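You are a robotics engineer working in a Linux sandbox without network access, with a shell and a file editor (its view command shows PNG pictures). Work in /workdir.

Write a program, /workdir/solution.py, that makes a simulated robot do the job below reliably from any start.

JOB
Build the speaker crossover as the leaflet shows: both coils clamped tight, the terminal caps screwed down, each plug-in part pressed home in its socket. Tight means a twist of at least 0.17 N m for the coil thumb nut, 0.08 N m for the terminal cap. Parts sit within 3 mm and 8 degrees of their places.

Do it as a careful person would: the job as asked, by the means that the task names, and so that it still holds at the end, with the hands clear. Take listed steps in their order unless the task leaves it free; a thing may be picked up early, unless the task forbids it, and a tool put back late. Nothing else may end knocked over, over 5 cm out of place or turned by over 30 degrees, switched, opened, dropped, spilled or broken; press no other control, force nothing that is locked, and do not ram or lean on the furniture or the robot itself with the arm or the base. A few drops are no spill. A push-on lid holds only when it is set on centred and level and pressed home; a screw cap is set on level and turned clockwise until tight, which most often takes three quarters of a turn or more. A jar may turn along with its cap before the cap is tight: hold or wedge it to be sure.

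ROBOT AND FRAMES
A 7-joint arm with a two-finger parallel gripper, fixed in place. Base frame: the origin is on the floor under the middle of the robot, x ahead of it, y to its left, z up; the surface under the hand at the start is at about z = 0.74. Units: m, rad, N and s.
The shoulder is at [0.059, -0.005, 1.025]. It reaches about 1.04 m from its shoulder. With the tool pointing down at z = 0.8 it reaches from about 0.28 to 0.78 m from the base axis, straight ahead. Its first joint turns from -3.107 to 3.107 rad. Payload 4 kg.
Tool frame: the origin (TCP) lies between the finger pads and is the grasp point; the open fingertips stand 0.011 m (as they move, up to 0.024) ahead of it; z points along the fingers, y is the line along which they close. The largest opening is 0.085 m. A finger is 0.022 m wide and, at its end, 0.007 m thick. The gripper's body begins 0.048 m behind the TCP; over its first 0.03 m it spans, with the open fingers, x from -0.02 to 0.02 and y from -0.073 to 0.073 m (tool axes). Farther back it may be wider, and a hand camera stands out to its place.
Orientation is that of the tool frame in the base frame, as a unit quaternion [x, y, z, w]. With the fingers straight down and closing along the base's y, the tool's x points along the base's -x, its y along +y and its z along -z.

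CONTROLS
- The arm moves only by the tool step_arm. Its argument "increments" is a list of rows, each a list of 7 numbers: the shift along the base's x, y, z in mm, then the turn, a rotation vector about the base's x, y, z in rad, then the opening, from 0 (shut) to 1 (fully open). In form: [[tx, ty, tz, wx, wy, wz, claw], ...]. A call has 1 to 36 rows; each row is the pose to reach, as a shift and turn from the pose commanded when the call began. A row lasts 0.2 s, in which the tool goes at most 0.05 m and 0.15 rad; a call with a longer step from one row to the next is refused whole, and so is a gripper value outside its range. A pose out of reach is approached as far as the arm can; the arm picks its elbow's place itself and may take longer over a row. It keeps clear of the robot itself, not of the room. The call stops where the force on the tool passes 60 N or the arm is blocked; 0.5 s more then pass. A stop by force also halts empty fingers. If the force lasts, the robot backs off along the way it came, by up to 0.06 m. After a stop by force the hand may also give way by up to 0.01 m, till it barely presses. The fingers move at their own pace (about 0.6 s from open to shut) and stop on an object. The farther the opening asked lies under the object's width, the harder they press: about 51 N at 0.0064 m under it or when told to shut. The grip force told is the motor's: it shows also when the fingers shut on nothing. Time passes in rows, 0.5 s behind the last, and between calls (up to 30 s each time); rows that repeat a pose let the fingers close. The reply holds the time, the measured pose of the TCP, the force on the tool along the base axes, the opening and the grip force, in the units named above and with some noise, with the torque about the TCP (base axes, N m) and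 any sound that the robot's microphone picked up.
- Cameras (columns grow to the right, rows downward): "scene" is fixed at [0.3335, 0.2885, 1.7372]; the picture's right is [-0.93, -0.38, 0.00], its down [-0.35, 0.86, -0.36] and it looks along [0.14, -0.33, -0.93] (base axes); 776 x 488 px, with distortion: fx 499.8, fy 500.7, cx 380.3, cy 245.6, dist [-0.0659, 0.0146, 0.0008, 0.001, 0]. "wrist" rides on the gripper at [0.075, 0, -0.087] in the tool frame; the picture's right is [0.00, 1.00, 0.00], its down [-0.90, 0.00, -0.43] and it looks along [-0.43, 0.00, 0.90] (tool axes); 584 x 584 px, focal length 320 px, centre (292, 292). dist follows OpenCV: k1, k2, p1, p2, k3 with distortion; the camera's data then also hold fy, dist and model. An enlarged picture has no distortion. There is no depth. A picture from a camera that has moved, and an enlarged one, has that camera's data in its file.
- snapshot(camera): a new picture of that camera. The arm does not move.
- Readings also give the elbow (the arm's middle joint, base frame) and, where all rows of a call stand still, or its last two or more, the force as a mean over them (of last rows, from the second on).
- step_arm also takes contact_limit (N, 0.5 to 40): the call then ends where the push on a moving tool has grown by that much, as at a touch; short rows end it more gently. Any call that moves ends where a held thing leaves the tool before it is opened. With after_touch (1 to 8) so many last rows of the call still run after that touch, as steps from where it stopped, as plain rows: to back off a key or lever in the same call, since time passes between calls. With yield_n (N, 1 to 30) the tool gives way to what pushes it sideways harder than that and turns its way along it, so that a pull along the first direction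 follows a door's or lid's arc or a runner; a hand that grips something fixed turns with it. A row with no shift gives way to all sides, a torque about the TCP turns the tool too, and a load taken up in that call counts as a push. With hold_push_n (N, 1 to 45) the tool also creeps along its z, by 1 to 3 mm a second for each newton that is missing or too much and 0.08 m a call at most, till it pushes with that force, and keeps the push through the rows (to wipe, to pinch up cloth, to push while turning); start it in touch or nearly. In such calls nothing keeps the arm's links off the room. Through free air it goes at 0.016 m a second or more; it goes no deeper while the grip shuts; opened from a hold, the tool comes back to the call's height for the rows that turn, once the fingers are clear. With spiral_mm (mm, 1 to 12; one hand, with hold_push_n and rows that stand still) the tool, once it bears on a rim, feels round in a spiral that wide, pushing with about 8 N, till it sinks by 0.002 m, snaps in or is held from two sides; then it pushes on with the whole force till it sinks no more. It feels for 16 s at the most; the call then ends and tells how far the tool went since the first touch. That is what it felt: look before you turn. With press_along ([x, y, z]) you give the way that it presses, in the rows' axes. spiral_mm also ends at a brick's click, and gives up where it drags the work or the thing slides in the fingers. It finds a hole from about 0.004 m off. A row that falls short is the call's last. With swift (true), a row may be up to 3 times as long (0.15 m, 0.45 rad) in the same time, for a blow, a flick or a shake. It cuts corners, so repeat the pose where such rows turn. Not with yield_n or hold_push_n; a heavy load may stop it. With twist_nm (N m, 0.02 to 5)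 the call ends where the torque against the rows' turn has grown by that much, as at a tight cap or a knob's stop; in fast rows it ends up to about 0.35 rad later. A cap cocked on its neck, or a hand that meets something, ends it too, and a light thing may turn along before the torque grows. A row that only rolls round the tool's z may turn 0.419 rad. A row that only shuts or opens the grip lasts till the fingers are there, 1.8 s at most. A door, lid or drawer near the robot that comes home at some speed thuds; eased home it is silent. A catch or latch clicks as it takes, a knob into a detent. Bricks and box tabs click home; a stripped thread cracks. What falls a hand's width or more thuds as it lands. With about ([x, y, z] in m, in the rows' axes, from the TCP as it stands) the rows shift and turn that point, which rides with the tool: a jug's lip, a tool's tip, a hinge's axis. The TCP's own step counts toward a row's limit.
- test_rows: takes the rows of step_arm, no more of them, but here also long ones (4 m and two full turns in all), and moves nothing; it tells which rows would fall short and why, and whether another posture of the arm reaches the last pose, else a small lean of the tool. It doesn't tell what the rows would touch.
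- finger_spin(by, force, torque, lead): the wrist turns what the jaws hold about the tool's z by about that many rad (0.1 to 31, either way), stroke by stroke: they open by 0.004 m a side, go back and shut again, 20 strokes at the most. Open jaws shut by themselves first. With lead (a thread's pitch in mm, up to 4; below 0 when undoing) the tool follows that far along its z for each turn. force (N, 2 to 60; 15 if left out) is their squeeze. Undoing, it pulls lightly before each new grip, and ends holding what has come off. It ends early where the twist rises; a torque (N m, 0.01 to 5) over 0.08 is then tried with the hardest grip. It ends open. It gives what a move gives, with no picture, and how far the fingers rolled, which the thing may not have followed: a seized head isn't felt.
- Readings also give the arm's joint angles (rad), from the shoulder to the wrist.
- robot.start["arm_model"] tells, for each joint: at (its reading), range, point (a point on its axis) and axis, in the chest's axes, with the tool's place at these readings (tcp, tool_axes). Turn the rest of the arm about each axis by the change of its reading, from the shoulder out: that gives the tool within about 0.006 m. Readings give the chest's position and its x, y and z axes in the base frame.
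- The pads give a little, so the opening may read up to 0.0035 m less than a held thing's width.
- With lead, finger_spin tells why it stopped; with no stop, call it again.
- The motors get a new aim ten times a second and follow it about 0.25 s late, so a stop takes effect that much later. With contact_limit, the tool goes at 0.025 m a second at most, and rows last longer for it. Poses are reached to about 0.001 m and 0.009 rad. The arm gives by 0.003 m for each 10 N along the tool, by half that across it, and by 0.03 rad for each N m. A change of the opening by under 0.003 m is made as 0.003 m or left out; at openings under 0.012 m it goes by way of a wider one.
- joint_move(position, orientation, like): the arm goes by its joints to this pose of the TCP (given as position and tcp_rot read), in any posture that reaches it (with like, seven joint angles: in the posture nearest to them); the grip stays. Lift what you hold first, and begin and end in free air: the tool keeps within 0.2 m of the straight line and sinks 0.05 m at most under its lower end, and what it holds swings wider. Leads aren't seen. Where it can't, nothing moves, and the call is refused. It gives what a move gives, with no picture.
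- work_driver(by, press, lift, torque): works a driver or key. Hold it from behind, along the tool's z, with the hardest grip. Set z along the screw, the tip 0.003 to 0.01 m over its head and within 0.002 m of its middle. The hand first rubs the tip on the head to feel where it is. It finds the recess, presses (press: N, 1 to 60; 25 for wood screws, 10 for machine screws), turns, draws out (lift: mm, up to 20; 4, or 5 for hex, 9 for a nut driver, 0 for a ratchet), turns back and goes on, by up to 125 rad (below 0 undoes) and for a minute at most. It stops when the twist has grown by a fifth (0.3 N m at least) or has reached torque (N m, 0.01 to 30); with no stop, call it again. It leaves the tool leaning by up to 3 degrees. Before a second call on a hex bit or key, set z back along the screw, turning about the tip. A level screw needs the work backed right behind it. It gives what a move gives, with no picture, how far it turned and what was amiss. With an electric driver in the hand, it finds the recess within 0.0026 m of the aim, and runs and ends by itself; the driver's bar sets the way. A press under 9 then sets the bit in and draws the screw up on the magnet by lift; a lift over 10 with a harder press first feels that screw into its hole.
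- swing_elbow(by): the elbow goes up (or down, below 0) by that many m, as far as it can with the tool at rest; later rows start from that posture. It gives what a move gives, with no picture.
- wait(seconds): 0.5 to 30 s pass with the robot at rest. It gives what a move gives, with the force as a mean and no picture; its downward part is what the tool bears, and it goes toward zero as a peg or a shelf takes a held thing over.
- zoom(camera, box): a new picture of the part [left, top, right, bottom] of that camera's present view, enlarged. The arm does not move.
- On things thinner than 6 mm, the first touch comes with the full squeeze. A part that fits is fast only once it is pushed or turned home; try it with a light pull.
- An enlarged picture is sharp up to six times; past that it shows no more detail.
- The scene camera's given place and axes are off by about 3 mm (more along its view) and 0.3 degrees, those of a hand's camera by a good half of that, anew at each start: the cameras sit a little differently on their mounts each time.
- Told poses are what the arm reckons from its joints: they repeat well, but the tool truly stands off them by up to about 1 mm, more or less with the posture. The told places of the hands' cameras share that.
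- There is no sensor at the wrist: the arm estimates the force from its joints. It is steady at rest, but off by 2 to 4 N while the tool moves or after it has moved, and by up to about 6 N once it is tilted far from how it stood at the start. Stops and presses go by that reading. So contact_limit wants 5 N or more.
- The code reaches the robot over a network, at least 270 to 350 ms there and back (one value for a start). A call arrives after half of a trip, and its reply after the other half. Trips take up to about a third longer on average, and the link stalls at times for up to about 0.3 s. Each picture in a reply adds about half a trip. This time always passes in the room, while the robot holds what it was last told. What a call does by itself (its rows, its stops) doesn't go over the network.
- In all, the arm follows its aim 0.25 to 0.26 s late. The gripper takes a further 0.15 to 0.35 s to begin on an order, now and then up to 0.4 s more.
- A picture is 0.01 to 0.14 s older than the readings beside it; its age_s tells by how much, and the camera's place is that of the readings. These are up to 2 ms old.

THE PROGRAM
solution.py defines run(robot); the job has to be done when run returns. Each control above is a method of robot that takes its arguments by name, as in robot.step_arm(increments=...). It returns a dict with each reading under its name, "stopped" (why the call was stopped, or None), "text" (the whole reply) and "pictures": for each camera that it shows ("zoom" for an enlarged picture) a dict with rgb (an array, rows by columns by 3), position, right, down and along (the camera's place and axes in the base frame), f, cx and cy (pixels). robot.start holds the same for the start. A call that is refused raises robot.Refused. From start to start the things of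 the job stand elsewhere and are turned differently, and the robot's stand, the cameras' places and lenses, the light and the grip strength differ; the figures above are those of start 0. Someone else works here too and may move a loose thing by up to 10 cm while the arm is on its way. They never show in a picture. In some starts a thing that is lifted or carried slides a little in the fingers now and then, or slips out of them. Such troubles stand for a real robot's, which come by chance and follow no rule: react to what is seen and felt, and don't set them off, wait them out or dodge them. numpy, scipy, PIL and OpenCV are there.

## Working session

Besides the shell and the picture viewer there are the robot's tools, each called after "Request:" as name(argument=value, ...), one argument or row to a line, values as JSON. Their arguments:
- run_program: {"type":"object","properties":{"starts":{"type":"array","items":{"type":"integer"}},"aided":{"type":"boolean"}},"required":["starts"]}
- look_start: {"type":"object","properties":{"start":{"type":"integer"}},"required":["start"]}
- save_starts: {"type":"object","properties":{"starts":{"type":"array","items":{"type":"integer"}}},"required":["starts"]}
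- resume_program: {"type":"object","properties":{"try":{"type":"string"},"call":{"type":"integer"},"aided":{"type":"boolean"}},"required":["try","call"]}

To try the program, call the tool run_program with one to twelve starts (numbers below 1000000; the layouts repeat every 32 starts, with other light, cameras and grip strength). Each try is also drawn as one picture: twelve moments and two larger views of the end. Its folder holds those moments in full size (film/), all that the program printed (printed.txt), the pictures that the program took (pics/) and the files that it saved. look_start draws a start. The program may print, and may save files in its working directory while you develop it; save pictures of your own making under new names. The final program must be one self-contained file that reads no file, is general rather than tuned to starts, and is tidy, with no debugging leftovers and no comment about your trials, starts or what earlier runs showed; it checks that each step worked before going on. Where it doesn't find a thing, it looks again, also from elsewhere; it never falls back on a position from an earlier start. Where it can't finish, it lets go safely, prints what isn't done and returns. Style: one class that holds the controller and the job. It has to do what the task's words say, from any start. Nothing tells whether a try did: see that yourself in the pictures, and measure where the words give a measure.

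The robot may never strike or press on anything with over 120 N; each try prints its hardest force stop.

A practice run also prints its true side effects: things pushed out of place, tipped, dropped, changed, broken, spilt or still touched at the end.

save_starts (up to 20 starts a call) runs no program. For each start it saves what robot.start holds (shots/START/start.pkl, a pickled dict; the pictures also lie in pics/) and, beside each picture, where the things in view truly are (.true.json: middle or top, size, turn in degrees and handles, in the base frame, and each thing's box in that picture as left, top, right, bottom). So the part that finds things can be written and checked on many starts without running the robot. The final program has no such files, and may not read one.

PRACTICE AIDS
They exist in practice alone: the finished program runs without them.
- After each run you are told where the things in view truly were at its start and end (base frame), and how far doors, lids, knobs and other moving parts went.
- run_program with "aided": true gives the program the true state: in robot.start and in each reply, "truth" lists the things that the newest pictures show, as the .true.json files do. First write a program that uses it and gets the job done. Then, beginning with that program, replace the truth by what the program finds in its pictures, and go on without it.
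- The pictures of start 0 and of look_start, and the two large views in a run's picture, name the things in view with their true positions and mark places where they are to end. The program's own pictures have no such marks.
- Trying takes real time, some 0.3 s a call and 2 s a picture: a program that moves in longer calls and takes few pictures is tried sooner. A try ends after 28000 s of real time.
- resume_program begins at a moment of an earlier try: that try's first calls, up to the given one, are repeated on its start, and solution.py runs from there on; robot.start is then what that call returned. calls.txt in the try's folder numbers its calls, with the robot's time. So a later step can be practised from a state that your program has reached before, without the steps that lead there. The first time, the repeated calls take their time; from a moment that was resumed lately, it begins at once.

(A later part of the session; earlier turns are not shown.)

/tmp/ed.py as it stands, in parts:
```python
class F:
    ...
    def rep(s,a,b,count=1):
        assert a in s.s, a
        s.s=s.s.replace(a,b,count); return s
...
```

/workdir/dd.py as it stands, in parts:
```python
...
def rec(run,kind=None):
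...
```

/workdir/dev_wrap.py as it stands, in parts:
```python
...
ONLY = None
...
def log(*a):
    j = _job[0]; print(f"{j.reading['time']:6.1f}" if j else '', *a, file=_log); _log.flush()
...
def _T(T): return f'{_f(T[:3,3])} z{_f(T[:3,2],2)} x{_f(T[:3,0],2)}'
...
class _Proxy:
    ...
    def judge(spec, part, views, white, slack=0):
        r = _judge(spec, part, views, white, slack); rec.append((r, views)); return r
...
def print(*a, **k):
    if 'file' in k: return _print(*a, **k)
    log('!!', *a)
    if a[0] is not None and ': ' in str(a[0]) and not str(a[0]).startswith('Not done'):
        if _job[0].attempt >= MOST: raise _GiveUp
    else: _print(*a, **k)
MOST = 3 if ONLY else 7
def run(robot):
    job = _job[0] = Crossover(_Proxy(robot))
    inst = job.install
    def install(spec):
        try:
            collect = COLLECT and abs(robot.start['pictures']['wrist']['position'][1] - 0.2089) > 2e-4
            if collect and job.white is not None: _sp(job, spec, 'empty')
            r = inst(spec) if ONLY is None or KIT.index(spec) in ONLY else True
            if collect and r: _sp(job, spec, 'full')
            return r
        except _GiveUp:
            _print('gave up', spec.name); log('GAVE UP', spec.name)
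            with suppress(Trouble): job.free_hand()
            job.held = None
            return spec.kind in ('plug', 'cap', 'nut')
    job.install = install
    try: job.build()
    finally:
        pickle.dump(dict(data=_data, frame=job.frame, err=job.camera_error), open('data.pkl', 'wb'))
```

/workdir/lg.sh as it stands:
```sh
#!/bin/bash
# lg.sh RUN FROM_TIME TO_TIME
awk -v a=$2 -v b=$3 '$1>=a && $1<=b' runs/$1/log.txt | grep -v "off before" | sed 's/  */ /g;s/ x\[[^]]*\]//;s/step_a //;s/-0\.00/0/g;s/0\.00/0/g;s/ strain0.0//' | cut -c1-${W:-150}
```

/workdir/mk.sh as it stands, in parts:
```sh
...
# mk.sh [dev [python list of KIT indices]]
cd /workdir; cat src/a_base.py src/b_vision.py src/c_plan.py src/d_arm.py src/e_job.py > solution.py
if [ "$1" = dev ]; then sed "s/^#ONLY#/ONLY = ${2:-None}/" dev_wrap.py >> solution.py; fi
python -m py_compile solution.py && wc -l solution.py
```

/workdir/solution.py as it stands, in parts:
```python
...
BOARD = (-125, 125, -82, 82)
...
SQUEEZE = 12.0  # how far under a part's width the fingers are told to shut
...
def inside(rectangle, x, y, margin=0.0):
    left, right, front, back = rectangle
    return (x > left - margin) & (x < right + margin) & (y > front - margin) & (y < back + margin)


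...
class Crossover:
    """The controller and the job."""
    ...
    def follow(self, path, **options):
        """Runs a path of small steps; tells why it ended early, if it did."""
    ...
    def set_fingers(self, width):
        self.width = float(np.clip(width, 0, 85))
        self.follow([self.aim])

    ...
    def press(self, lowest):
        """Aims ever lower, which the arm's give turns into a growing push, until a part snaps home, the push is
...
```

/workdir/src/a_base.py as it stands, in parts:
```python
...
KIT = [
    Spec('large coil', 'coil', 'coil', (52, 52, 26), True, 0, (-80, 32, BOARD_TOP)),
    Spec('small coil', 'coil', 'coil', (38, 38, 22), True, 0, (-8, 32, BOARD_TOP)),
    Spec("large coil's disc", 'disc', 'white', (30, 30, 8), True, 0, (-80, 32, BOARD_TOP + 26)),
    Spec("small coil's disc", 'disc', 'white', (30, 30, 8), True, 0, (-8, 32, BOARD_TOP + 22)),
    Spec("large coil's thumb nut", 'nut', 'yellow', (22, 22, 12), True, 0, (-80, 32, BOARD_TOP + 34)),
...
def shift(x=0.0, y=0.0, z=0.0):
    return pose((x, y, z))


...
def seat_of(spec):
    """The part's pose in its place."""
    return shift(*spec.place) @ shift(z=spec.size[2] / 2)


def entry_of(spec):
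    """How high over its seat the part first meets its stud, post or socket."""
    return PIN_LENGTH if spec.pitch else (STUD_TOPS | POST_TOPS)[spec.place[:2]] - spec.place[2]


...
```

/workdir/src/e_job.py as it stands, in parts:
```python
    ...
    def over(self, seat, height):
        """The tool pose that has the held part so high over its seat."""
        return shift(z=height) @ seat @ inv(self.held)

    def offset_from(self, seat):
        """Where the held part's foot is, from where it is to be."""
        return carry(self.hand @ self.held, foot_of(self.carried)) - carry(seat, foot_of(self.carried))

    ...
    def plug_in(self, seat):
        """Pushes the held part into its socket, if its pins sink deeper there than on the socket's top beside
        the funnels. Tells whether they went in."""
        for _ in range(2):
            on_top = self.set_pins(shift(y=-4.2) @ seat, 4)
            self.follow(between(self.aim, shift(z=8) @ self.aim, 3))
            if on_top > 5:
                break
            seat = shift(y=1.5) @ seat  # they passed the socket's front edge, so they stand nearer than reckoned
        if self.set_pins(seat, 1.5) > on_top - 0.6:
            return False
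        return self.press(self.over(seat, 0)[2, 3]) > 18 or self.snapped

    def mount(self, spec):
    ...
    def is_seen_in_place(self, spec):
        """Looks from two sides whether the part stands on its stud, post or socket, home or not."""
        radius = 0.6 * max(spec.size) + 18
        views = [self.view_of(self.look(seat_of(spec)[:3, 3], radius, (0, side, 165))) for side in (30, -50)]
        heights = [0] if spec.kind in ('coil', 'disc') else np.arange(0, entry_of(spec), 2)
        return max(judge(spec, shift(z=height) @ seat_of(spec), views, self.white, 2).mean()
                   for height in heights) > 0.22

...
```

Request:
run_program(
  starts=[148,161,163,165,167,169,172,175,178,181],
)

```text
start 148: the program ran to its end; ended at 2021 s after 748 calls; force stops 0; side effects: none; picture: runs/042_start148/film.png
truly, at the start (base frame, m): large copper coil middle [0.476, 0.522, 0.762], turned 1.0 degrees; coil clamp disc middle [0.235, 0.332, 0.753], turned 89.0 degrees; small copper coil middle [0.592, 0.415, 0.76], turned 47.0 degrees; coil clamp disc middle [0.529, 0.111, 0.753], turned -7.0 degrees; coil thumb nut middle [0.443, 0.193, 0.755], turned -119.0 degrees; coil thumb nut middle [0.286, 0.464, 0.746], turned -126.0 degrees; terminal cap middle [0.502, 0.009, 0.749], turned 121.0 degrees; terminal cap middle [0.687, 0.023, 0.758], turned 153.0 degrees; bass capacitor middle [0.752, 0.077, 0.761], turned 56.0 degrees; midrange capacitor middle [0.809, 0.116, 0.758], turned 17.0 degrees; film capacitor middle [0.863, 0.096, 0.756], turned -147.0 degrees; cement resistor middle [0.561, -0.032, 0.752], turned -24.0 degrees; cement resistor middle [0.708, 0.104, 0.754], turned -129.0 degrees; speaker relay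 middle [0.566, 0.027, 0.755], turned 70.0 degrees; speaker fuse middle [0.409, 0.168, 0.754], turned 35.0 degrees; grey job board middle [0.56, 0.213, 0.749], turned -44.0 degrees
truly, at the end (base frame, m): large copper coil middle [0.563, 0.332, 0.774], turned -28.0 degrees; coil clamp disc middle [0.563, 0.332, 0.791], turned 59.0 degrees; small copper coil middle [0.615, 0.282, 0.772], turned 26.0 degrees; coil clamp disc middle [0.615, 0.282, 0.787], turned 15.0 degrees; coil thumb nut middle [0.615, 0.282, 0.797], turned -102.0 degrees; coil thumb nut middle [0.563, 0.332, 0.801], turned -161.0 degrees; terminal cap middle [0.665, 0.248, 0.778], turned 140.0 degrees; terminal cap middle [0.698, 0.216, 0.778], turned -177.0 degrees; bass capacitor middle [0.507, 0.285, 0.786], turned -44.0 degrees; midrange capacitor middle [0.539, 0.255, 0.781], turned -44.0 degrees; film capacitor middle [0.573, 0.223, 0.779], turned 136.0 degrees; cement resistor middle [0.622, 0.208, 0.778], turned 136.0 degrees; cement resistor middle [0.596, 0.181, 0.778], turned 136.0 degrees; speaker relay middle [0.654, 0.178, 0.779], turned 136.0 degrees; speaker fuse middle [0.628, 0.15, 0.777], turned 136.0 degrees; crossover board middle [0.598, 0.253, 0.777], turned -44.0 degrees
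The crossover is built.

start 161: the program ran to its end; ended at 2077 s after 863 calls; force stops 0; side effects: none; picture: runs/042_start161/film.png
truly, at the start (base frame, m): large copper coil middle [0.69, 0.313, 0.762], turned 5.0 degrees; coil clamp disc middle [0.417, 0.481, 0.753], turned -86.0 degrees; small copper coil middle [0.725, 0.38, 0.76], turned -164.0 degrees; coil clamp disc middle [0.567, 0.41, 0.753], turned 153.0 degrees; coil thumb nut middle [0.591, 0.456, 0.755], turned -107.0 degrees; coil thumb nut middle [0.384, 0.154, 0.755], turned 38.0 degrees; terminal cap middle [0.45, 0.254, 0.758], turned 55.0 degrees; terminal cap middle [0.451, 0.364, 0.758], turned 150.0 degrees; bass capacitor middle [0.783, 0.283, 0.753], turned 37.0 degrees; midrange capacitor middle [0.565, -0.023, 0.758], turned -31.0 degrees; film capacitor middle [0.643, -0.111, 0.756], turned -145.0 degrees; cement resistor middle [0.622, -0.179, 0.754], turned -108.0 degrees; cement resistor middle [0.662, -0.192, 0.754], turned 7.0 degrees; speaker relay middle [0.354, -0.017, 0.753], turned -171.0 degrees; speaker fuse middle [0.38, 0.055, 0.754], turned 56.0 degrees; grey job board middle [0.547, 0.154, 0.749], turned -95.0 degrees
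truly, at the end (base frame, m): large copper coil middle [0.643, 0.225, 0.774], turned -7.0 degrees; coil clamp disc middle [0.642, 0.226, 0.791], turned -130.0 degrees; small copper coil middle [0.636, 0.154, 0.772], turned -161.0 degrees; coil clamp disc middle [0.635, 0.154, 0.787], turned 123.0 degrees; coil thumb nut middle [0.642, 0.225, 0.801], turned -130.0 degrees; coil thumb nut middle [0.635, 0.154, 0.797], turned 20.0 degrees; terminal cap middle [0.64, 0.093, 0.778], turned 40.0 degrees; terminal cap middle [0.635, 0.047, 0.778], turned 101.0 degrees; bass capacitor middle [0.572, 0.24, 0.786], turned 84.0 degrees; midrange capacitor middle [0.567, 0.197, 0.781], turned 84.0 degrees; film capacitor middle [0.563, 0.151, 0.779], turned 84.0 degrees; cement resistor middle [0.582, 0.103, 0.778], turned -96.0 degrees; cement resistor middle [0.545, 0.107, 0.778], turned -96.0 degrees; speaker relay middle [0.578, 0.059, 0.778], turned -96.0 degrees; speaker fuse middle [0.54, 0.063, 0.777], turned 84.0 degrees; crossover board middle [0.603, 0.149, 0.777], turned -96.0 degrees
The crossover is built.

start 163: the program ran to its end; ended at 2481 s after 1138 calls; force stops 0; side effects: none; picture: runs/042_start163/film.png
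truly, at the start (base frame, m): large copper coil middle [0.682, 0.38, 0.762], turned -120.0 degrees; coil clamp disc middle [0.501, 0.451, 0.753], turned 90.0 degrees; small copper coil middle [0.769, 0.347, 0.755], turned -37.0 degrees; coil clamp disc middle [0.391, 0.367, 0.744], turned 120.0 degrees; coil thumb nut middle [0.587, 0.364, 0.755], turned -85.0 degrees; coil thumb nut middle [0.441, 0.459, 0.755], turned -173.0 degrees; terminal cap middle [0.501, 0.249, 0.758], turned 178.0 degrees; terminal cap middle [0.459, 0.273, 0.758], turned 70.0 degrees; bass capacitor middle [0.759, 0.017, 0.753], turned -131.0 degrees; midrange capacitor middle [0.663, -0.068, 0.758], turned -1.0 degrees; film capacitor middle [0.678, -0.129, 0.756], turned 169.0 degrees; cement resistor middle [0.449, -0.104, 0.767], turned 63.0 degrees; cement resistor middle [0.452, -0.18, 0.754], turned 168.0 degrees; speaker relay middle [0.383, 0.054, 0.755], turned 82.0 degrees; speaker fuse middle [0.439, 0.147, 0.754], turned 122.0 degrees; grey job board middle [0.551, 0.13, 0.749], turned -97.0 degrees
truly, at the end (base frame, m): large copper coil middle [0.648, 0.198, 0.774], turned -130.0 degrees; coil clamp disc middle [0.648, 0.198, 0.791], turned 69.0 degrees; small copper coil middle [0.639, 0.127, 0.772], turned -42.0 degrees; coil clamp disc middle [0.639, 0.127, 0.787], turned 84.0 degrees; coil thumb nut middle [0.648, 0.198, 0.801], turned -124.0 degrees; coil thumb nut middle [0.639, 0.127, 0.797], turned 90.0 degrees; terminal cap middle [0.641, 0.066, 0.778], turned 160.0 degrees; terminal cap middle [0.636, 0.02, 0.778], turned 55.0 degrees; bass capacitor middle [0.578, 0.215, 0.786], turned -97.0 degrees; midrange capacitor middle [0.572, 0.172, 0.781],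 turned 83.0 degrees; film capacitor middle [0.566, 0.126, 0.779], turned 83.0 degrees; cement resistor middle [0.584, 0.077, 0.778], turned -97.0 degrees; cement resistor middle [0.547, 0.082, 0.778], turned -97.0 degrees; speaker relay middle [0.579, 0.034, 0.779], turned 83.0 degrees; speaker fuse middle [0.541, 0.039, 0.777], turned -97.0 degrees; crossover board middle [0.606, 0.123, 0.777], turned -97.0 degrees
The crossover is built.

start 165: the program ran to its end; ended at 2213 s after 902 calls; force stops 0; side effects: none; picture: runs/042_start165/film.png
truly, at the start (base frame, m): large copper coil middle [0.592, 0.477, 0.762], turned -79.0 degrees; coil clamp disc middle [0.376, 0.359, 0.753], turned 158.0 degrees; small copper coil middle [0.685, 0.415, 0.76], turned 134.0 degrees; coil clamp disc middle [0.469, 0.176, 0.753], turned 110.0 degrees; coil thumb nut middle [0.406, 0.457, 0.755], turned 71.0 degrees; coil thumb nut middle [0.536, 0.329, 0.755], turned -102.0 degrees; terminal cap middle [0.436, 0.114, 0.758], turned -122.0 degrees; terminal cap middle [0.372, 0.287, 0.758], turned -52.0 degrees; bass capacitor middle [0.736, -0.075, 0.761], turned -18.0 degrees; midrange capacitor middle [0.766, 0.061, 0.752], turned 72.0 degrees; film capacitor middle [0.641, -0.094, 0.756], turned -2.0 degrees; cement resistor middle [0.441, 0.294, 0.754], turned -111.0 degrees; cement resistor middle [0.439, -0.026, 0.754], turned 87.0 degrees; speaker relay middle [0.649, -0.137, 0.755], turned 82.0 degrees; speaker fuse middle [0.412, -0.04, 0.748], turned -49.0 degrees; grey job board middle [0.558, 0.176, 0.749], turned -79.0 degrees
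truly, at the end (base frame, m): large copper coil middle [0.629, 0.27, 0.774], turned -106.0 degrees; coil clamp disc middle [0.642, 0.199, 0.787], turned 129.0 degrees; small copper coil middle [0.643, 0.199, 0.772], turned 144.0 degrees; coil clamp disc middle [0.629, 0.271, 0.791], turned 107.0 degrees; coil thumb nut middle [0.629, 0.271, 0.801], turned 21.0 degrees; coil thumb nut middle [0.643, 0.2, 0.797], turned -141.0 degrees; terminal cap middle [0.664, 0.143, 0.778], turned -124.0 degrees; terminal cap middle [0.672, 0.097, 0.778], turned -78.0 degrees; bass capacitor middle [0.557, 0.265, 0.786], turned 101.0 degrees; midrange capacitor middle [0.565, 0.222, 0.781], turned 101.0 degrees; film capacitor middle [0.574, 0.177, 0.779], turned 101.0 degrees; cement resistor middle [0.606, 0.136, 0.778], turned 101.0 degrees; cement resistor middle [0.569, 0.129, 0.778], turned 101.0 degrees; speaker relay middle [0.614, 0.092, 0.779], turned 101.0 degrees; speaker fuse middle [0.577, 0.086, 0.777], turned 101.0 degrees; crossover board middle [0.613, 0.186, 0.777], turned -79.0 degrees
The crossover is built.

start 167: the program ran to its end; ended at 2176 s after 920 calls; force stops 0; side effects: none; picture: runs/042_start167/film.png
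truly, at the start (base frame, m): large copper coil middle [0.595, 0.414, 0.762], turned 134.0 degrees; coil clamp disc middle [0.469, 0.546, 0.752], turned 83.0 degrees; small copper coil middle [0.628, 0.291, 0.758], turned -66.0 degrees; coil clamp disc middle [0.403, 0.124, 0.753], turned -63.0 degrees; coil thumb nut middle [0.565, 0.527, 0.755], turned 177.0 degrees; coil thumb nut middle [0.37, 0.312, 0.755], turned -128.0 degrees; terminal cap middle [0.323, 0.308, 0.758], turned 87.0 degrees; terminal cap middle [0.542, -0.093, 0.758], turned -125.0 degrees; bass capacitor middle [0.663, 0.188, 0.752], turned 26.0 degrees; midrange capacitor middle [0.65, -0.014, 0.758], turned -14.0 degrees; film capacitor middle [0.628, 0.059, 0.756], turned 13.0 degrees; cement resistor middle [0.315, 0.235, 0.754], turned 24.0 degrees; cement resistor middle [0.399, 0.232, 0.754], turned -71.0 degrees; speaker relay middle [0.525, 0.02, 0.755], turned 149.0 degrees; speaker fuse middle [0.477, -0.121, 0.754], turned -163.0 degrees
truly, at the end (base frame, m): large copper coil middle [0.537, 0.281, 0.774], turned 139.0 degrees; coil clamp disc middle [0.537, 0.282, 0.791], turned 58.0 degrees; small copper coil middle [0.551, 0.211, 0.772], turned -71.0 degrees; coil clamp disc middle [0.551, 0.211, 0.787], turned -54.0 degrees; coil thumb nut middle [0.538, 0.282, 0.801], turned 145.0 degrees; coil thumb nut middle [0.551, 0.211, 0.797], turned -172.0 degrees; terminal cap middle [0.571, 0.154, 0.778], turned 59.0 degrees; terminal cap middle [0.58, 0.108, 0.778], turned -79.0 degrees; bass capacitor middle [0.465, 0.277, 0.786], turned 100.0 degrees; midrange capacitor middle [0.473, 0.233, 0.781], turned 100.0 degrees; film capacitor middle [0.482, 0.188, 0.779],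 turned 100.0 degrees; cement resistor middle [0.513, 0.147, 0.778], turned 100.0 degrees; cement resistor middle [0.476, 0.14, 0.778], turned -80.0 degrees; speaker relay middle [0.521, 0.104, 0.778], turned -80.0 degrees; speaker fuse middle [0.484, 0.097, 0.777], turned -80.0 degrees; crossover board middle [0.521, 0.197, 0.777], turned -80.0 degrees
The crossover is built.

start 169: the program ran to its end; ended at 2430 s after 1106 calls; force stops 0; side effects: none; picture: runs/042_start169/film.png
truly, at the start (base frame, m): large copper coil middle [0.796, 0.349, 0.762], turned 177.0 degrees; coil clamp disc middle [0.524, 0.257, 0.753], turned -86.0 degrees; small copper coil middle [0.735, 0.234, 0.76], turned 59.0 degrees; coil clamp disc middle [0.463, 0.187, 0.753], turned 173.0 degrees; coil thumb nut middle [0.79, 0.415, 0.75], turned -5.0 degrees; coil thumb nut middle [0.47, 0.027, 0.755], turned -87.0 degrees; terminal cap middle [0.634, 0.242, 0.758], turned 22.0 degrees; terminal cap middle [0.457, 0.304, 0.758], turned 86.0 degrees; bass capacitor middle [0.68, -0.114, 0.762], turned 59.0 degrees; midrange capacitor middle [0.555, -0.139, 0.758], turned 138.0 degrees; film capacitor middle [0.628, -0.229, 0.756], turned 118.0 degrees; cement resistor middle [0.475, 0.235, 0.754], turned -134.0 degrees; cement resistor middle [0.394, -0.143, 0.754], turned 159.0 degrees; speaker relay middle [0.398, -0.081, 0.755], turned -88.0 degrees; speaker fuse middle [0.49, -0.263, 0.749], turned -131.0 degrees; green signal lead middle [0.625, -0.383, 0.742]
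truly, at the end (base frame, m): large copper coil middle [0.684, 0.155, 0.774], turned 175.0 degrees; coil clamp disc middle [0.669, 0.085, 0.787], turned -100.0 degrees; small copper coil middle [0.669, 0.084, 0.772], turned 40.0 degrees; coil clamp disc middle [0.684, 0.155, 0.791], turned 159.0 degrees; coil thumb nut middle [0.669, 0.084, 0.797], turned 20.0 degrees; coil thumb nut middle [0.684, 0.155, 0.801], turned -70.0 degrees; terminal cap middle [0.666, 0.024, 0.778], turned 4.0 degrees; terminal cap middle [0.657, -0.021, 0.778], turned 52.0 degrees; bass capacitor middle [0.615, 0.178, 0.786], turned -102.0 degrees; midrange capacitor middle [0.606, 0.135, 0.781], turned -102.0 degrees; film capacitor middle [0.596, 0.09, 0.778], turned 78.0 degrees; cement resistor middle [0.61, 0.04, 0.778], turned 78.0 degrees; cement resistor middle [0.573, 0.047, 0.778], turned 78.0 degrees; speaker relay middle [0.601, -0.003, 0.779], turned 78.0 degrees; speaker fuse middle [0.564, 0.004, 0.777], turned 78.0 degrees; crossover board middle [0.636, 0.083, 0.777], turned -102.0 degrees
The crossover is built.

start 172: the program ran to its end; ended at 1981 s after 828 calls; force stops 0; side effects: none; picture: runs/042_start172/film.png
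truly, at the start (base frame, m): large copper coil middle [0.498, 0.547, 0.762], turned 94.0 degrees; coil clamp disc middle [0.284, 0.45, 0.753], turned -19.0 degrees; small copper coil middle [0.571, 0.476, 0.76], turned -171.0 degrees; coil clamp disc middle [0.449, 0.61, 0.753], turned -138.0 degrees; coil thumb nut middle [0.283, 0.258, 0.746], turned 130.0 degrees; coil thumb nut middle [0.374, 0.281, 0.755], turned -176.0 degrees; terminal cap middle [0.37, 0.553, 0.758], turned -142.0 degrees; terminal cap middle [0.324, 0.182, 0.758], turned -134.0 degrees; bass capacitor middle [0.637, 0.124, 0.761], turned 27.0 degrees; midrange capacitor middle [0.679, 0.006, 0.758], turned 11.0 degrees; film capacitor middle [0.639, 0.057, 0.756], turned -76.0 degrees; cement resistor middle [0.382, 0.388, 0.754], turned 9.0 degrees; cement resistor middle [0.395, 0.115, 0.754], turned -142.0 degrees; speaker relay middle [0.606, -0.087, 0.746], turned 162.0 degrees; speaker fuse middle [0.391, 0.153, 0.754], turned -161.0 degrees
truly, at the end (base frame, m): large copper coil middle [0.542, 0.377, 0.774], turned 78.0 degrees; coil clamp disc middle [0.558, 0.307, 0.787], turned -43.0 degrees; small copper coil middle [0.558, 0.307, 0.772], turned -174.0 degrees; coil clamp disc middle [0.543, 0.377, 0.791], turned -131.0 degrees; coil thumb nut middle [0.543, 0.377, 0.801], turned 95.0 degrees; coil thumb nut middle [0.558, 0.307, 0.797], turned -180.0 degrees; terminal cap middle [0.58, 0.25, 0.778], turned -167.0 degrees; terminal cap middle [0.59, 0.205, 0.778], turned -135.0 degrees; bass capacitor middle [0.471, 0.37, 0.786], turned -78.0 degrees; midrange capacitor middle [0.48, 0.327, 0.781], turned -78.0 degrees; film capacitor middle [0.49, 0.282, 0.778],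 turned -78.0 degrees; cement resistor middle [0.523, 0.242, 0.778], turned 102.0 degrees; cement resistor middle [0.486, 0.234, 0.778], turned -78.0 degrees; speaker relay middle [0.532, 0.199, 0.778], turned -78.0 degrees; speaker fuse middle [0.495, 0.191, 0.777], turned -78.0 degrees; crossover board middle [0.528, 0.292, 0.777], turned -78.0 degrees
The crossover is built.

start 175: the program ran to its end; ended at 2366 s after 1058 calls; force stops 0; side effects: none; picture: runs/042_start175/film.png
truly, at the start (base frame, m): large copper coil middle [0.745, 0.181, 0.76], turned 48.0 degrees; coil clamp disc middle [0.634, 0.333, 0.753], turned 25.0 degrees; small copper coil middle [0.742, 0.097, 0.751], turned 77.0 degrees; coil clamp disc middle [0.439, 0.319, 0.753], turned -151.0 degrees; coil thumb nut middle [0.459, 0.19, 0.755], turned 10.0 degrees; coil thumb nut middle [0.414, 0.078, 0.755], turned 90.0 degrees; terminal cap middle [0.466, 0.15, 0.758], turned 158.0 degrees; terminal cap middle [0.399, -0.038, 0.758], turned 138.0 degrees; bass capacitor middle [0.721, -0.263, 0.753], turned 34.0 degrees; midrange capacitor middle [0.522, -0.241, 0.758], turned -30.0 degrees; film capacitor middle [0.609, -0.174, 0.756], turned -102.0 degrees; cement resistor middle [0.48, 0.06, 0.754], turned -74.0 degrees; cement resistor middle [0.426, -0.122, 0.754], turned 179.0 degrees; speaker relay middle [0.353, -0.05, 0.755], turned -53.0 degrees; speaker fuse middle [0.396, -0.082, 0.754], turned -101.0 degrees; grey job board middle [0.528, 0.003, 0.749], turned -102.0 degrees
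truly, at the end (base frame, m): large copper coil middle [0.629, 0.064, 0.774], turned 49.0 degrees; coil clamp disc middle [0.629, 0.064, 0.791], turned 1.0 degrees; small copper coil middle [0.615, -0.006, 0.772], turned 78.0 degrees; coil clamp disc middle [0.615, -0.006, 0.787], turned 169.0 degrees; coil thumb nut middle [0.63, 0.064, 0.801], turned -10.0 degrees; coil thumb nut middle [0.615, -0.007, 0.797], turned 83.0 degrees; terminal cap middle [0.613, -0.068, 0.778], turned 140.0 degrees; terminal cap middle [0.604, -0.113, 0.778], turned 140.0 degrees; bass capacitor middle [0.561, 0.086, 0.786], turned 78.0 degrees; midrange capacitor middle [0.552, 0.043, 0.781], turned 78.0 degrees; film capacitor middle [0.543, -0.002, 0.778], turned -102.0 degrees; cement resistor middle [0.557, -0.052, 0.778], turned -102.0 degrees; cement resistor middle [0.52, -0.044, 0.778], turned -102.0 degrees; speaker relay middle [0.548, -0.095, 0.779], turned -102.0 degrees; speaker fuse middle [0.511, -0.087, 0.777], turned -102.0 degrees; crossover board middle [0.582, -0.008, 0.777], turned -102.0 degrees
The crossover is built.

start 178: the program ran to its end; ended at 2536 s after 1210 calls; force stops 0; side effects: none; picture: runs/042_start178/film.png
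truly, at the start (base frame, m): large copper coil middle [0.804, 0.243, 0.759], turned 93.0 degrees; coil clamp disc middle [0.457, 0.259, 0.753], turned -129.0 degrees; small copper coil middle [0.74, -0.022, 0.757], turned 0.0 degrees; coil clamp disc middle [0.54, 0.18, 0.753], turned -169.0 degrees; coil thumb nut middle [0.528, 0.275, 0.755], turned 75.0 degrees; coil thumb nut middle [0.595, 0.312, 0.755], turned -104.0 degrees; terminal cap middle [0.355, -0.021, 0.749], turned 74.0 degrees; terminal cap middle [0.379, -0.334, 0.749], turned 161.0 degrees; bass capacitor middle [0.532, -0.292, 0.761], turned -3.0 degrees; midrange capacitor middle [0.651, -0.161, 0.758], turned -10.0 degrees; film capacitor middle [0.659, -0.224, 0.756], turned 163.0 degrees; cement resistor middle [0.482, -0.019, 0.754], turned 170.0 degrees; cement resistor middle [0.453, -0.107, 0.754], turned -105.0 degrees; speaker relay middle [0.419, 0.005, 0.755], turned -99.0 degrees; speaker fuse middle [0.39, -0.169, 0.754], turned 175.0 degrees
truly, at the end (base frame, m): large copper coil middle [0.668, 0.071, 0.774], turned 94.0 degrees; coil clamp disc middle [0.668, 0.072, 0.791], turned -159.0 degrees; small copper coil middle [0.652, 0.001, 0.772], turned 4.0 degrees; coil clamp disc middle [0.652, 0.002, 0.787], turned 151.0 degrees; coil thumb nut middle [0.668, 0.072, 0.801], turned 49.0 degrees; coil thumb nut middle [0.652, 0.001, 0.797], turned -131.0 degrees; terminal cap middle [0.648, -0.059, 0.778], turned 47.0 degrees; terminal cap middle [0.638, -0.104, 0.778], turned -161.0 degrees; bass capacitor middle [0.599, 0.095, 0.786], turned -103.0 degrees; midrange capacitor middle [0.59, 0.052, 0.781], turned -103.0 degrees; film capacitor middle [0.579, 0.008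, 0.778], turned -103.0 degrees; cement resistor middle [0.593, -0.043, 0.778], turned 77.0 degrees; cement resistor middle [0.556, -0.034, 0.778], turned 77.0 degrees; speaker relay middle [0.583, -0.086, 0.779], turned 77.0 degrees; speaker fuse middle [0.546, -0.077, 0.777], turned 77.0 degrees; crossover board middle [0.619, 0.001, 0.777], turned -103.0 degrees
The crossover is built.

start 181: the program ran to its end; ended at 2202 s after 953 calls; force stops 0; side effects: none; picture: runs/042_start181/film.png
truly, at the start (base frame, m): large copper coil middle [0.544, 0.432, 0.762], turned -156.0 degrees; coil clamp disc middle [0.305, 0.432, 0.753], turned -101.0 degrees; small copper coil middle [0.619, 0.364, 0.76], turned -19.0 degrees; coil clamp disc middle [0.363, 0.348, 0.753], turned 175.0 degrees; coil thumb nut middle [0.389, 0.276, 0.755], turned -14.0 degrees; coil thumb nut middle [0.445, 0.341, 0.755], turned -169.0 degrees; terminal cap middle [0.308, 0.264, 0.749], turned 2.0 degrees; terminal cap middle [0.387, -0.003, 0.758], turned -114.0 degrees; bass capacitor middle [0.709, 0.318, 0.753], turned 72.0 degrees; midrange capacitor middle [0.748, 0.088, 0.749], turned 10.0 degrees; film capacitor middle [0.57, 0.007, 0.758], turned -119.0 degrees; cement resistor middle [0.662, -0.141, 0.754], turned -171.0 degrees; cement resistor middle [0.407, -0.04, 0.754], turned -157.0 degrees; speaker relay middle [0.361, -0.07, 0.753], turned -157.0 degrees; speaker fuse middle [0.463, 0.047, 0.754], turned 32.0 degrees; grey job board middle [0.508, 0.16, 0.749], turned -82.0 degrees
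truly, at the end (base frame, m): large copper coil middle [0.584, 0.25, 0.774], turned -166.0 degrees; coil clamp disc middle [0.585, 0.25, 0.791], turned -123.0 degrees; small copper coil middle [0.594, 0.179, 0.772], turned -51.0 degrees; coil clamp disc middle [0.594, 0.178, 0.787], turned 131.0 degrees; coil thumb nut middle [0.585, 0.25, 0.801], turned -28.0 degrees; coil thumb nut middle [0.594, 0.179, 0.797], turned 174.0 degrees; terminal cap middle [0.612, 0.121, 0.778], turned -22.0 degrees; terminal cap middle [0.618, 0.075, 0.778], turned -94.0 degrees; bass capacitor middle [0.512, 0.249, 0.786], turned 98.0 degrees; midrange capacitor middle [0.518, 0.206, 0.781], turned 98.0 degrees; film capacitor middle [0.524, 0.16, 0.778], turned -82.0 degrees; cement resistor middle [0.554, 0.117, 0.778], turned -82.0 degrees; cement resistor middle [0.516, 0.112, 0.778], turned -82.0 degrees; speaker relay middle [0.56, 0.073, 0.778], turned -82.0 degrees; speaker fuse middle [0.522, 0.069, 0.777], turned -82.0 degrees; crossover board middle [0.563, 0.167, 0.777], turned -82.0 degrees
The crossover is built.
```

```bash
cd /workdir; for r in runs/042_*; do echo $r; grep '!!\|PLACE real' $r/log.txt | grep -v built | cut -c1-130; done; cat > /tmp/pl.py <<'EOF'
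import glob,re,sys,collections
import numpy as np
d=collections.defaultdict(list)
for f in sorted(glob.glob(f'/workdir/runs/{sys.argv[1]}_*/log.txt')):
    for l in open(f):
        m=re.search(r'PLACE (\w+) (\d+) (\w+) (.*)',l)
        if m:
            s=[np.mean([float(x) for x in a.split()]) for a in re.findall(r'\[(.*?)\]',m[4])]
            d[int(m[2]),m[1]].append(max(s))
for k in sorted(d): print(k,' '.join(f'{x:.2f}' for x in d[k]))
EOF
python3 /tmp/pl.py 042
```

```text
runs/042_start148
runs/042_start161
runs/042_start163
 440.0 !! large coil's thumb nut: stopped in row 9: the held thing left the tool; the commanded pose is now the measured one
 515.5 !! large coil's thumb nut: the fingers missed it
1459.1 !! white resistor: it is not where it was seen
2319.5 !! bass capacitor: it has slid in the fingers
runs/042_start165
runs/042_start167
runs/042_start169
2053.7 !! midrange capacitor: it is not in its place
runs/042_start172
runs/042_start175
1086.7 !! black terminal cap: the fingers missed it
2041.8 !! midrange capacitor: stopped in row 19: the held thing left the tool; the commanded pose is now the measured one
runs/042_start178
 373.4 !! small coil's disc: it is not where it was seen
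1877.2 !! fuse: no route for the arm
runs/042_start181
1251.5 !! grey resistor: the fingers missed it
(0, 'full') 0.49 0.46 0.49 0.49 0.47 0.50 0.39 0.55 0.46
(1, 'empty') 0.00 0.00 0.00 0.00 0.00 0.00 0.00 0.00 0.00
(1, 'full') 0.46 0.48 0.49 0.48 0.46 0.47 0.41 0.48 0.44
(2, 'empty') 0.00 0.00 0.00 0.00 0.00 0.00 0.00 0.00 0.00
(2, 'full') 0.81 0.72 0.74 0.83 0.70 0.77 0.57 0.77 0.72
(3, 'empty') 0.00 0.00 0.00 0.00 0.00 0.00 0.00 0.00 0.00
(3, 'full') 0.74 0.72 0.70 0.74 0.56 0.73 0.52 0.74 0.70
(4, 'empty') 0.01 0.01 0.01 0.01 0.01 0.01 0.01 0.01 0.01
(4, 'full') 0.65 0.62 0.68 0.64 0.62 0.69 0.62 0.64 0.65
(5, 'empty') 0.01 0.01 0.01 0.01 0.01 0.01 0.01 0.01 0.01
(5, 'full') 0.69 0.72 0.65 0.61 0.61 0.61 0.63 0.62 0.58
(6, 'empty') 0.32 0.34 0.33 0.29 0.32 0.32 0.28 0.31 0.34
(6, 'full') 0.45 0.49 0.45 0.45 0.44 0.47 0.45 0.47 0.53
(7, 'empty') 0.33 0.32 0.29 0.29 0.27 0.32 0.32 0.32 0.28
(7, 'full') 0.38 0.40 0.40 0.36 0.35 0.35 0.36 0.36 0.33
(8, 'empty') 0.00 0.00 0.00 0.00 0.00 0.00 0.00 0.00 0.00
(8, 'full') 0.66 0.67 0.60 0.68 0.61 0.60 0.56 0.65 0.62
(9, 'empty') 0.01 0.01 0.10 0.04 0.04 0.07 0.00 0.04 0.00
(9, 'full') 0.52 0.65 0.50 0.61 0.56 0.59 0.49 0.61 0.52
(10, 'empty') 0.00 0.00 0.00 0.00 0.00 0.00 0.00 0.00 0.00
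(10, 'full') 0.69 0.70 0.60 0.70 0.68 0.66 0.70 0.71 0.69
(11, 'empty') 0.00 0.00 0.00 0.00 0.00 0.00 0.00 0.00 0.00
(11, 'full') 0.62 0.54 0.56 0.55 0.56 0.52 0.48 0.56 0.57
(12, 'empty') 0.00 0.00 0.00 0.00 0.00 0.00 0.00 0.00 0.00
(12, 'full') 0.77 0.77 0.65 0.77 0.66 0.78 0.67 0.73 0.72
(13, 'empty') 0.00 0.00 0.00 0.00 0.00 0.00 0.00 0.00 0.00
(13, 'full') 0.41 0.29 0.43 0.37 0.39 0.36 0.42 0.42 0.31
(14, 'empty') 0.00 0.00 0.00 0.00 0.00 0.00 0.00 0.00 0.00
(14, 'full') 0.20 0.21 0.25 0.24 0.21 0.21 0.16 0.21 0.20
```

```bash
cd /workdir && ./lg.sh 042_start169 1960 2200 | cut -c1-200; cat dd.py
```

```text
1971.2 press 6.5:15 6.1:19 5.6:22 3.4:24 2.3:27 1.1:29 -1.7:29 
1971.2 IN True [-2.7 8.4 -1.5] lean40 head106
1983.9 #837 7 [-44.1 -39.8 89.8] F[3 2 -1] w0.0 g40 row 15: TOUCH 
1983.9 proud 5.41
2003.3 press 7.6:17 7.8:22 7.8:25 7.6:29 7.4:34 7.5:38 7.3:43 7.3:48 
2005.1 short would fall short: row 20, 21, 22, 23, 24, 25, 26, 27, 28, 29, 30, 31, 32, 33, 34, 35 (row 20: joint 5, 7 at its end (1 is at the shoulder
2005.1 short would fall short: row 18, 19, 20, 21, 22, 23, 24, 25, 26, 27, 28, 29, 30, 31 (row 18: joint 5, 7 at its end (1 is at the shoulder); short
2011.6 #853 7 [-43.9 -39.7 89.7] F[2 1 -1] w0.0 g41 row 13: TOUCH 
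2011.6 proud 5.31
2032.6 press 8.2:17 8.0:22 7.9:26 8.3:30 7.9:33 7.7:37 7.6:42 7.5:47 7.2:50 
2034.4 short would fall short: row 20, 21, 22, 23, 24, 25, 26, 27, 28, 29, 30, 31, 32, 33, 34, 35, 36 (row 20: joint 5, 7 at its end (1 is at the shou
2034.4 short would fall short: row 18, 19, 20, 21, 22, 23, 24, 25, 26, 27, 28, 29, 30, 31 (row 18: joint 5, 7 at its end (1 is at the shoulder); short
2042.2 #870 7 [-43.6 -40.0 77.6] F[3 2 -0] w0.0 g41 
2042.2 proud -6.79
2044.1 short would fall short: row 20, 21, 22, 23, 24, 25, 26, 27, 28, 29, 30, 31, 32, 33, 34, 35 (row 20: joint 5, 7 at its end (1 is at the shoulder
2044.1 short would fall short: row 18, 19, 20, 21, 22, 23, 24, 25, 26, 27, 28, 29, 30, 31 (row 18: joint 5, 7 at its end (1 is at the shoulder); short
2051.8 #876 7 [-44.2 -40.0 77.8] F[2 2 0] w0.0 g40 
2051.8 proud -6.59
2053.7 !! midrange capacitor: it is not in its place
2053.7 #877 free_hand 
2055.2 #878 survey 
2055.2 short would fall short: row 26, 27, 28, 29, 30, 31, 32, 33, 34, 35, 36 (row 26: joint 5, 7 at its end (1 is at the shoulder); short by 0.01 m a
2055.2 short would fall short: row 19, 20, 21, 22, 23, 24, 25, 26, 27, 28, 29, 30, 31, 32, 33, 34, 35, 36 (row 19: joint 5, 7 at its end (1 is at the 
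2063.9 short would fall short: row 30, 31, 32, 33, 34, 35, 36 (row 30: joint 5, 7 at its end (1 is at the shoulder); short by 08 m and 0.175 rad; anot
2063.9 short would fall short: row 28, 29, 30, 31, 32, 33, 34, 35, 36 (row 28: joint 5, 7 at its end (1 is at the shoulder); short by 0.0 m and 0.244 
2068.8 short would fall short: row 30, 31, 32, 33, 34, 35, 36 (row 30: joint 5, 7 at its end (1 is at the shoulder); short by 07 m and 0.209 rad; anot
2068.8 short would fall short: row 30, 31, 32, 33, 34, 35, 36 (row 30: joint 5, 7 at its end (1 is at the shoulder); short by 01 m and 0.471 rad; anot
2073.0 short would fall short: row 30, 31, 32, 33, 34, 35 (row 30: joint 5, 7 at its end (1 is at the shoulder); short by 02 m and 0.105 rad; another 
2073.0 short would fall short: row 30, 31, 32, 33, 34, 35, 36 (row 30: joint 5, 7 at its end (1 is at the shoulder); short by 01 m and 0.209 rad; anot
2091.3 short would fall short: row 31, 32, 33, 34, 35, 36 (row 31: joint 5, 7 at its end (1 is at the shoulder); short by 08 m and 0.332 rad; another 
2091.3 short would fall short: row 27, 28, 29, 30, 31, 32, 33, 34, 35, 36 (row 27: joint 5, 7 at its end (1 is at the shoulder); short by 01 m and 0.2
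2102.7 found 13[-53 -6] 14[182 81] missing []
2115.2 seen [-52.8 -6.6 29.8] z[0.56 0.83 0] midrange [0.51 0.54] flat 
2115.2 grip [-51.8 -9.4 48.0] z[-0.09 0.24 -0.97] lean15 open6 direct=False
2129.2 #936 10 [-52.1 -9.7 47.9] F[0 3 -0] w40.3 g0 
2132.2 #938 [-52.1 -9.5 48.2] F[0 3 -0] w33.9 g56 
2134.2 #939 set_down 
2134.2 short would fall short: row 7, 8, 9, 10, 11, 12, 13, 14, 15, 16, 17, 18 (row 7: joint 7 at its end (1 is at the shoulder); short by 0.01 m and 
2134.2 short would fall short: row 19, 20, 21, 22, 23, 24, 25, 26, 27, 28, 29, 30, 31, 32 (row 19: joint 6, 7 at its end (1 is at the shoulder); short
2150.1 #945 6 [-184.5 -102.2 36.2] F[3 3 4] w33.9 g56 
2159.7 seen [-182.6 -100.8 17.8] z[0.89 -0.45 0] midrange [0.49 0.43] flat 
2159.7 grip [-161.4 -110.4 33.5] z[-0.79 0.36 -0.50] lean60 open14 direct=True
2159.7 short would fall short: row 19, 20, 21, 22, 23, 24, 25, 26, 27, 28 (row 19: joint 5, 7 at its end (1 is at the shoulder); short by 05 m and 0.1
2159.7 short would fall short: row 20, 21, 22, 23, 24, 25, 26, 27, 28, 29, 30, 31, 32, 33, 34, 35, 36 (row 20: joint 5, 7 at its end (1 is at the shou
2173.4 #959 10 [-161.8 -109.8 33.5] F[1 2 -1] w32.5 g0 
2176.6 #961 [-161.7 -110.0 33.4] F[1 2 -1] w17.7 g56 
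2178.7 #962 mount midrange capacitor
2184.2 held F[3 2 0] d [-0.2 0.3 0.2] rot [-0.4 0.7 5.6] 
2184.2 cross -7
2184.2 socket [-0.3 0.7 0.1]
2191.4 pins 8.0:7
2200.0 pins 6.3:10
"""offline access to a dev run's data.pkl"""
import sys,glob,pickle,time,re
import numpy as np,cv2
exec(''.join(open(f'/workdir/src/{f}.py').read() for f in ('a_base','b_vision','c_plan','d_arm','e_job')))
import devdata as _d
save,mosaic,overlay=_d.save,_d.mosaic,_d.overlay
np.set_printoptions(precision=1,suppress=True,linewidth=200)
SPEC={s.name:s for s in KIT}
def rec(run,kind=None):
    d=pickle.load(open(f'/workdir/runs/{run}/data.pkl','rb'))['data']
    out=[]
    for r in d:
        if kind in (None,r['kind']):
            r['views']=[View(cv2.imdecode(v[0],1),v[1],v[2]) for v in r['views']];r['run']=run
            if 'spec' in r: r['spec']=SPEC[r['spec']]
            out.append(r)
    return out
```

```bash
cd /workdir && ./lg.sh 042_start169 1850 1975 | grep -v short | cut -c1-200; echo; grep -h -B1 " IN True" runs/0{35,36,42}_*/log.txt | grep -v '^--' | paste - - | grep press | awk '{ $1=""; print }' > /tmp/ins.txt; wc -l /tmp/ins.txt; grep -vc SNAP /tmp/ins.txt; python3 - <<'EOF'
import re,numpy as np
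rows=[]
for l in open('/tmp/ins.txt'):
    v=np.array(re.search(r'\[(.*?)\]',l)[1].split(),float); rows.append((np.hypot(*v[:2]),l.strip()))
rows.sort(reverse=True)
for r in rows[:14]: print(f'{r[0]:.1f}',r[1][:200])
print(np.percentile([r[0] for r in rows],[50,90,95]))
EOF
```

```text
1855.6 press 5.2:12 4.4:16 3.7:21 0.0:21 SNAP
1855.6 IN True [-0.8 0.9 0.3] lean30 head91
1867.5 #778 7 [1.9 -40.2 79.1] F[1 1 0] w0.0 g45 row 18: TOUCH 
1867.5 proud -0.29
1874.1 press 2.5:21 SNAP
1883.0 #785 7 [2.4 -39.8 78.7] F[1 2 0] w0.0 g46 row 19: TOUCH 
1883.0 proud -0.69
1891.4 PLACE full 12 True [0.67 0.65] [0.60 0.65] [0.54 0.55] [0.46 0.43]
1898.1 PLACE empty 13 False [0 0] [0 0] [0 0] [0 0]
1898.1 #798 install midrange capacitor
1909.5 seen [229.7 -30.8 17.8] z[-0.87 0.50 0] midrange [0.40 0.53] flat 
1909.5 grip [214.1 -20.5 36.0] z[0.64 -0.42 -0.64] lean50 open6 direct=True strain0.4
1923.5 #810 10 [213.7 -20.1 35.9] F[2 1 3] w23.5 g0 
1926.5 #812 [213.6 -19.8 36.1] F[2 3 4] w17.7 g56 
1928.5 #813 mount midrange capacitor
1941.0 held F[3 3 1] d [-0.4 -0.0 -0.0] rot [-0.2 -0.1 -4.2] 
1941.0 cross 3
1941.0 socket [-0.0 0.0 0.0]
1948.5 pins 8.3:9
1957.1 pins 7.0:10
1971.2 press 6.5:15 6.1:19 5.6:22 3.4:24 2.3:27 1.1:29 -1.7:29 
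1971.2 IN True [-2.7 8.4 -1.5] lean40 head106

211 /tmp/ins.txt
6
8.8 press 6.5:15 6.1:19 5.6:22 3.4:24 2.3:27 1.1:29 -1.7:29 1971.2 IN True [-2.7 8.4 -1.5] lean40 head106
4.0 press 6.0:13 5.9:16 4.5:20 3.2:22 2.3:25 1.8:30 1.4:32 1.3:37 -0.9:39 2348.6 IN True [-0.1 4.0 -1.5] lean30 head-90
3.9 press 6.0:13 5.8:19 4.2:22 3.1:24 2.8:28 2.0:32 1.6:36 1.5:42 1.0:45 -0.2:48 1416.1 IN True [0.0 3.9 0.3] lean35 head-90
3.6 press 6.7:14 6.0:18 4.6:21 3.7:23 2.9:27 2.4:32 1.9:36 1.6:40 0.9:44 -4.4:38 1768.8 IN True [-0.6 3.6 -4.1] lean30 head-90
2.5 press 5.4:15 4.1:18 3.0:22 0.3:23 0.3:29 0.2:35 -1.1:37 1728.9 IN True [0.6 2.4 -1.0] lean30 head-90
2.5 press 6.7:12 6.5:17 6.1:20 -0.1:12 SNAP 2332.6 IN True [-2.2 1.1 0.1] lean30 head151
2.3 press 6.5:18 5.7:22 5.2:27 3.7:28 3.4:34 2.8:38 -1.7:37 SNAP 2122.0 IN True [-1.6 1.7 -1.1] lean30 head90
2.2 press 5.8:12 5.4:17 5.0:22 -1.5:15 SNAP 2078.3 IN True [0.6 2.1 -1.2] lean40 head54
2.0 press 4.8:11 3.1:15 2.3:17 -1.8:15 SNAP 2678.2 IN True [-1.9 0.7 -1.6] lean30 head169
1.9 press 4.9:13 4.8:18 2.2:19 -2.0:19 SNAP 1924.2 IN True [0.3 1.9 -1.5] lean30 head74
1.8 press 5.8:12 5.6:17 5.4:22 2.5:23 -2.2:20 SNAP 2242.9 IN True [-1.7 0.7 -1.9] lean30 head174
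1.8 press 6.6:14 5.8:19 4.7:22 4.2:26 3.4:29 -0.9:28 SNAP 1696.2 IN True [-0.1 1.8 -0.8] lean30 head-90
1.6 press 5.6:14 4.8:20 4.0:21 3.1:27 2.7:30 -1.1:29 SNAP 2119.0 IN True [-0.6 1.5 -0.5] lean40 head90
1.6 press 6.6:16 6.3:21 5.9:26 -0.5:20 SNAP 1735.1 IN True [-1.4 0.8 -0.2] lean30 head179
[0.53851648 1.26491106 1.82062663]
```

```bash
cd /workdir && cat > /tmp/neg.py <<'EOF'
import sys; sys.path.insert(0,'/workdir')
from dd import *
import os, collections
from multiprocessing import Pool
def sc(spec,views,white,d):
    heights = [0] if spec.kind in ('coil', 'disc') else np.arange(0, entry_of(spec), 2)
    return max(judge(spec, shift(*d,h) @ seat_of(spec), views, white, 2).mean() for h in heights)
def job(run):
    out=[]
    for r in rec(run,'place'):
        if r['tag']!='full': continue
        s=r['spec']
        for dist in (0,6,10,20):
            out.append((KIT.index(s),dist,max(sc(s,r['views'],r['white'],(dist*np.cos(a),dist*np.sin(a))) for a in np.arange(0,6.28,1.571 if dist else 7))))
    return out
runs=[os.path.basename(p) for p in sorted(glob.glob('runs/042_*'))][1:]
with Pool(4) as p: res=sum(p.map(job,runs),[])
d=collections.defaultdict(list)
for k,dist,v in res: d[k,dist].append(v)
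for k in range(15): print(k,f'full min {min(d[k,0]):.2f}',*[f'{x}mm max {max(d[k,x]):.2f}' for x in (6,10,20)])
EOF
time python3 /tmp/neg.py
```

```text
0 full min 0.37 6mm max 0.15 10mm max 0.08 20mm max 0.00
1 full min 0.40 6mm max 0.16 10mm max 0.05 20mm max 0.00
2 full min 0.57 6mm max 0.08 10mm max 0.05 20mm max 0.00
3 full min 0.52 6mm max 0.12 10mm max 0.05 20mm max 0.00
4 full min 0.62 6mm max 0.22 10mm max 0.08 20mm max 0.00
5 full min 0.58 6mm max 0.17 10mm max 0.08 20mm max 0.00
6 full min 0.43 6mm max 0.28 10mm max 0.04 20mm max 0.00
7 full min 0.32 6mm max 0.23 10mm max 0.03 20mm max 0.00
8 full min 0.55 6mm max 0.18 10mm max 0.18 20mm max 0.00
9 full min 0.47 6mm max 0.23 10mm max 0.20 20mm max 0.00
10 full min 0.57 6mm max 0.38 10mm max 0.30 20mm max 0.00
11 full min 0.47 6mm max 0.37 10mm max 0.29 20mm max 0.00
12 full min 0.64 6mm max 0.19 10mm max 0.35 20mm max 0.00
13 full min 0.27 6mm max 0.12 10mm max 0.05 20mm max 0.00
14 full min 0.16 6mm max 0.12 10mm max 0.04 20mm max 0.00
real	4m8.632s
user	7m28.119s
sys	0m13.376s
```

```bash
cd /workdir && cat > /tmp/e2.py <<'EOF'
import sys; sys.path.insert(0,'/tmp')
from ed import F
with F('src/e_job.py') as f:
    f.rep('''        """Looks from two sides whether the part stands on its stud, post or socket, home or not."""
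''','''        """Looks from two sides whether the part stands on its stud, post or socket, home or not.
        A post's foot looks much like its cap; only a touch tells those apart."""
''')
    f.rep("for height in heights) > 0.22","for height in heights) > 0.12")
    f.rep('''        return self.press(self.over(seat, 0)[2, 3]) > 18 or self.snapped
''','''        push = self.press(self.over(seat, 0)[2, 3])
        return self.snapped or push > 18 and np.linalg.norm(self.offset_from(seat)[:2]) < 6
''')
with F('dev_wrap.py') as f:
    f.rep('''MOST = 3 if ONLY else 7
''','''MOST = 3 if ONLY else 9
DROPS = 0
_drop = dict(left=[], armed=False)
_mount, _glide = Crossover.mount, Crossover.glide
def _m(self, spec):
    _drop['armed'] = KIT.index(spec) in _drop['left']
    try: return _mount(self, spec)
    finally: _drop['armed'] = False
def _g(self, path):
    if not _drop['armed'] or len(path) < 5: return _glide(self, path)
    _drop['armed'] = False; _drop['left'].remove(KIT.index(self.carried))
    ok = [i for i, t in enumerate(path) if inside(BOARD, *(t @ self.held)[:2, 3], 10)]
    self.follow(path[:_drop['rng'].choice(ok) + 1])
    log('!! DROP', self.carried.name, _T(self.hand @ self.held))
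    w = self.width; self.set_fingers(w + SQUEEZE + 14); self.follow([self.aim] * 2); self.set_fingers(w)
    return 'dropped on purpose'
Crossover.mount, Crossover.glide = _m, _g
''')
    f.rep('''    inst = job.install
''','''    inst = job.install
    _drop['rng'] = np.random.default_rng(int(abs(robot.start['position'][1]) * 1e4) + int(robot.start['pictures']['wrist']['rgb'].sum()))
    _drop['left'] = list(_drop['rng'].choice(ONLY or 15, DROPS, replace=False))
''')
EOF
python3 /tmp/e2.py && ./mk.sh dev && sed -i 's/^DROPS = 0/DROPS = 4/' solution.py
```

```text
1837 solution.py
```

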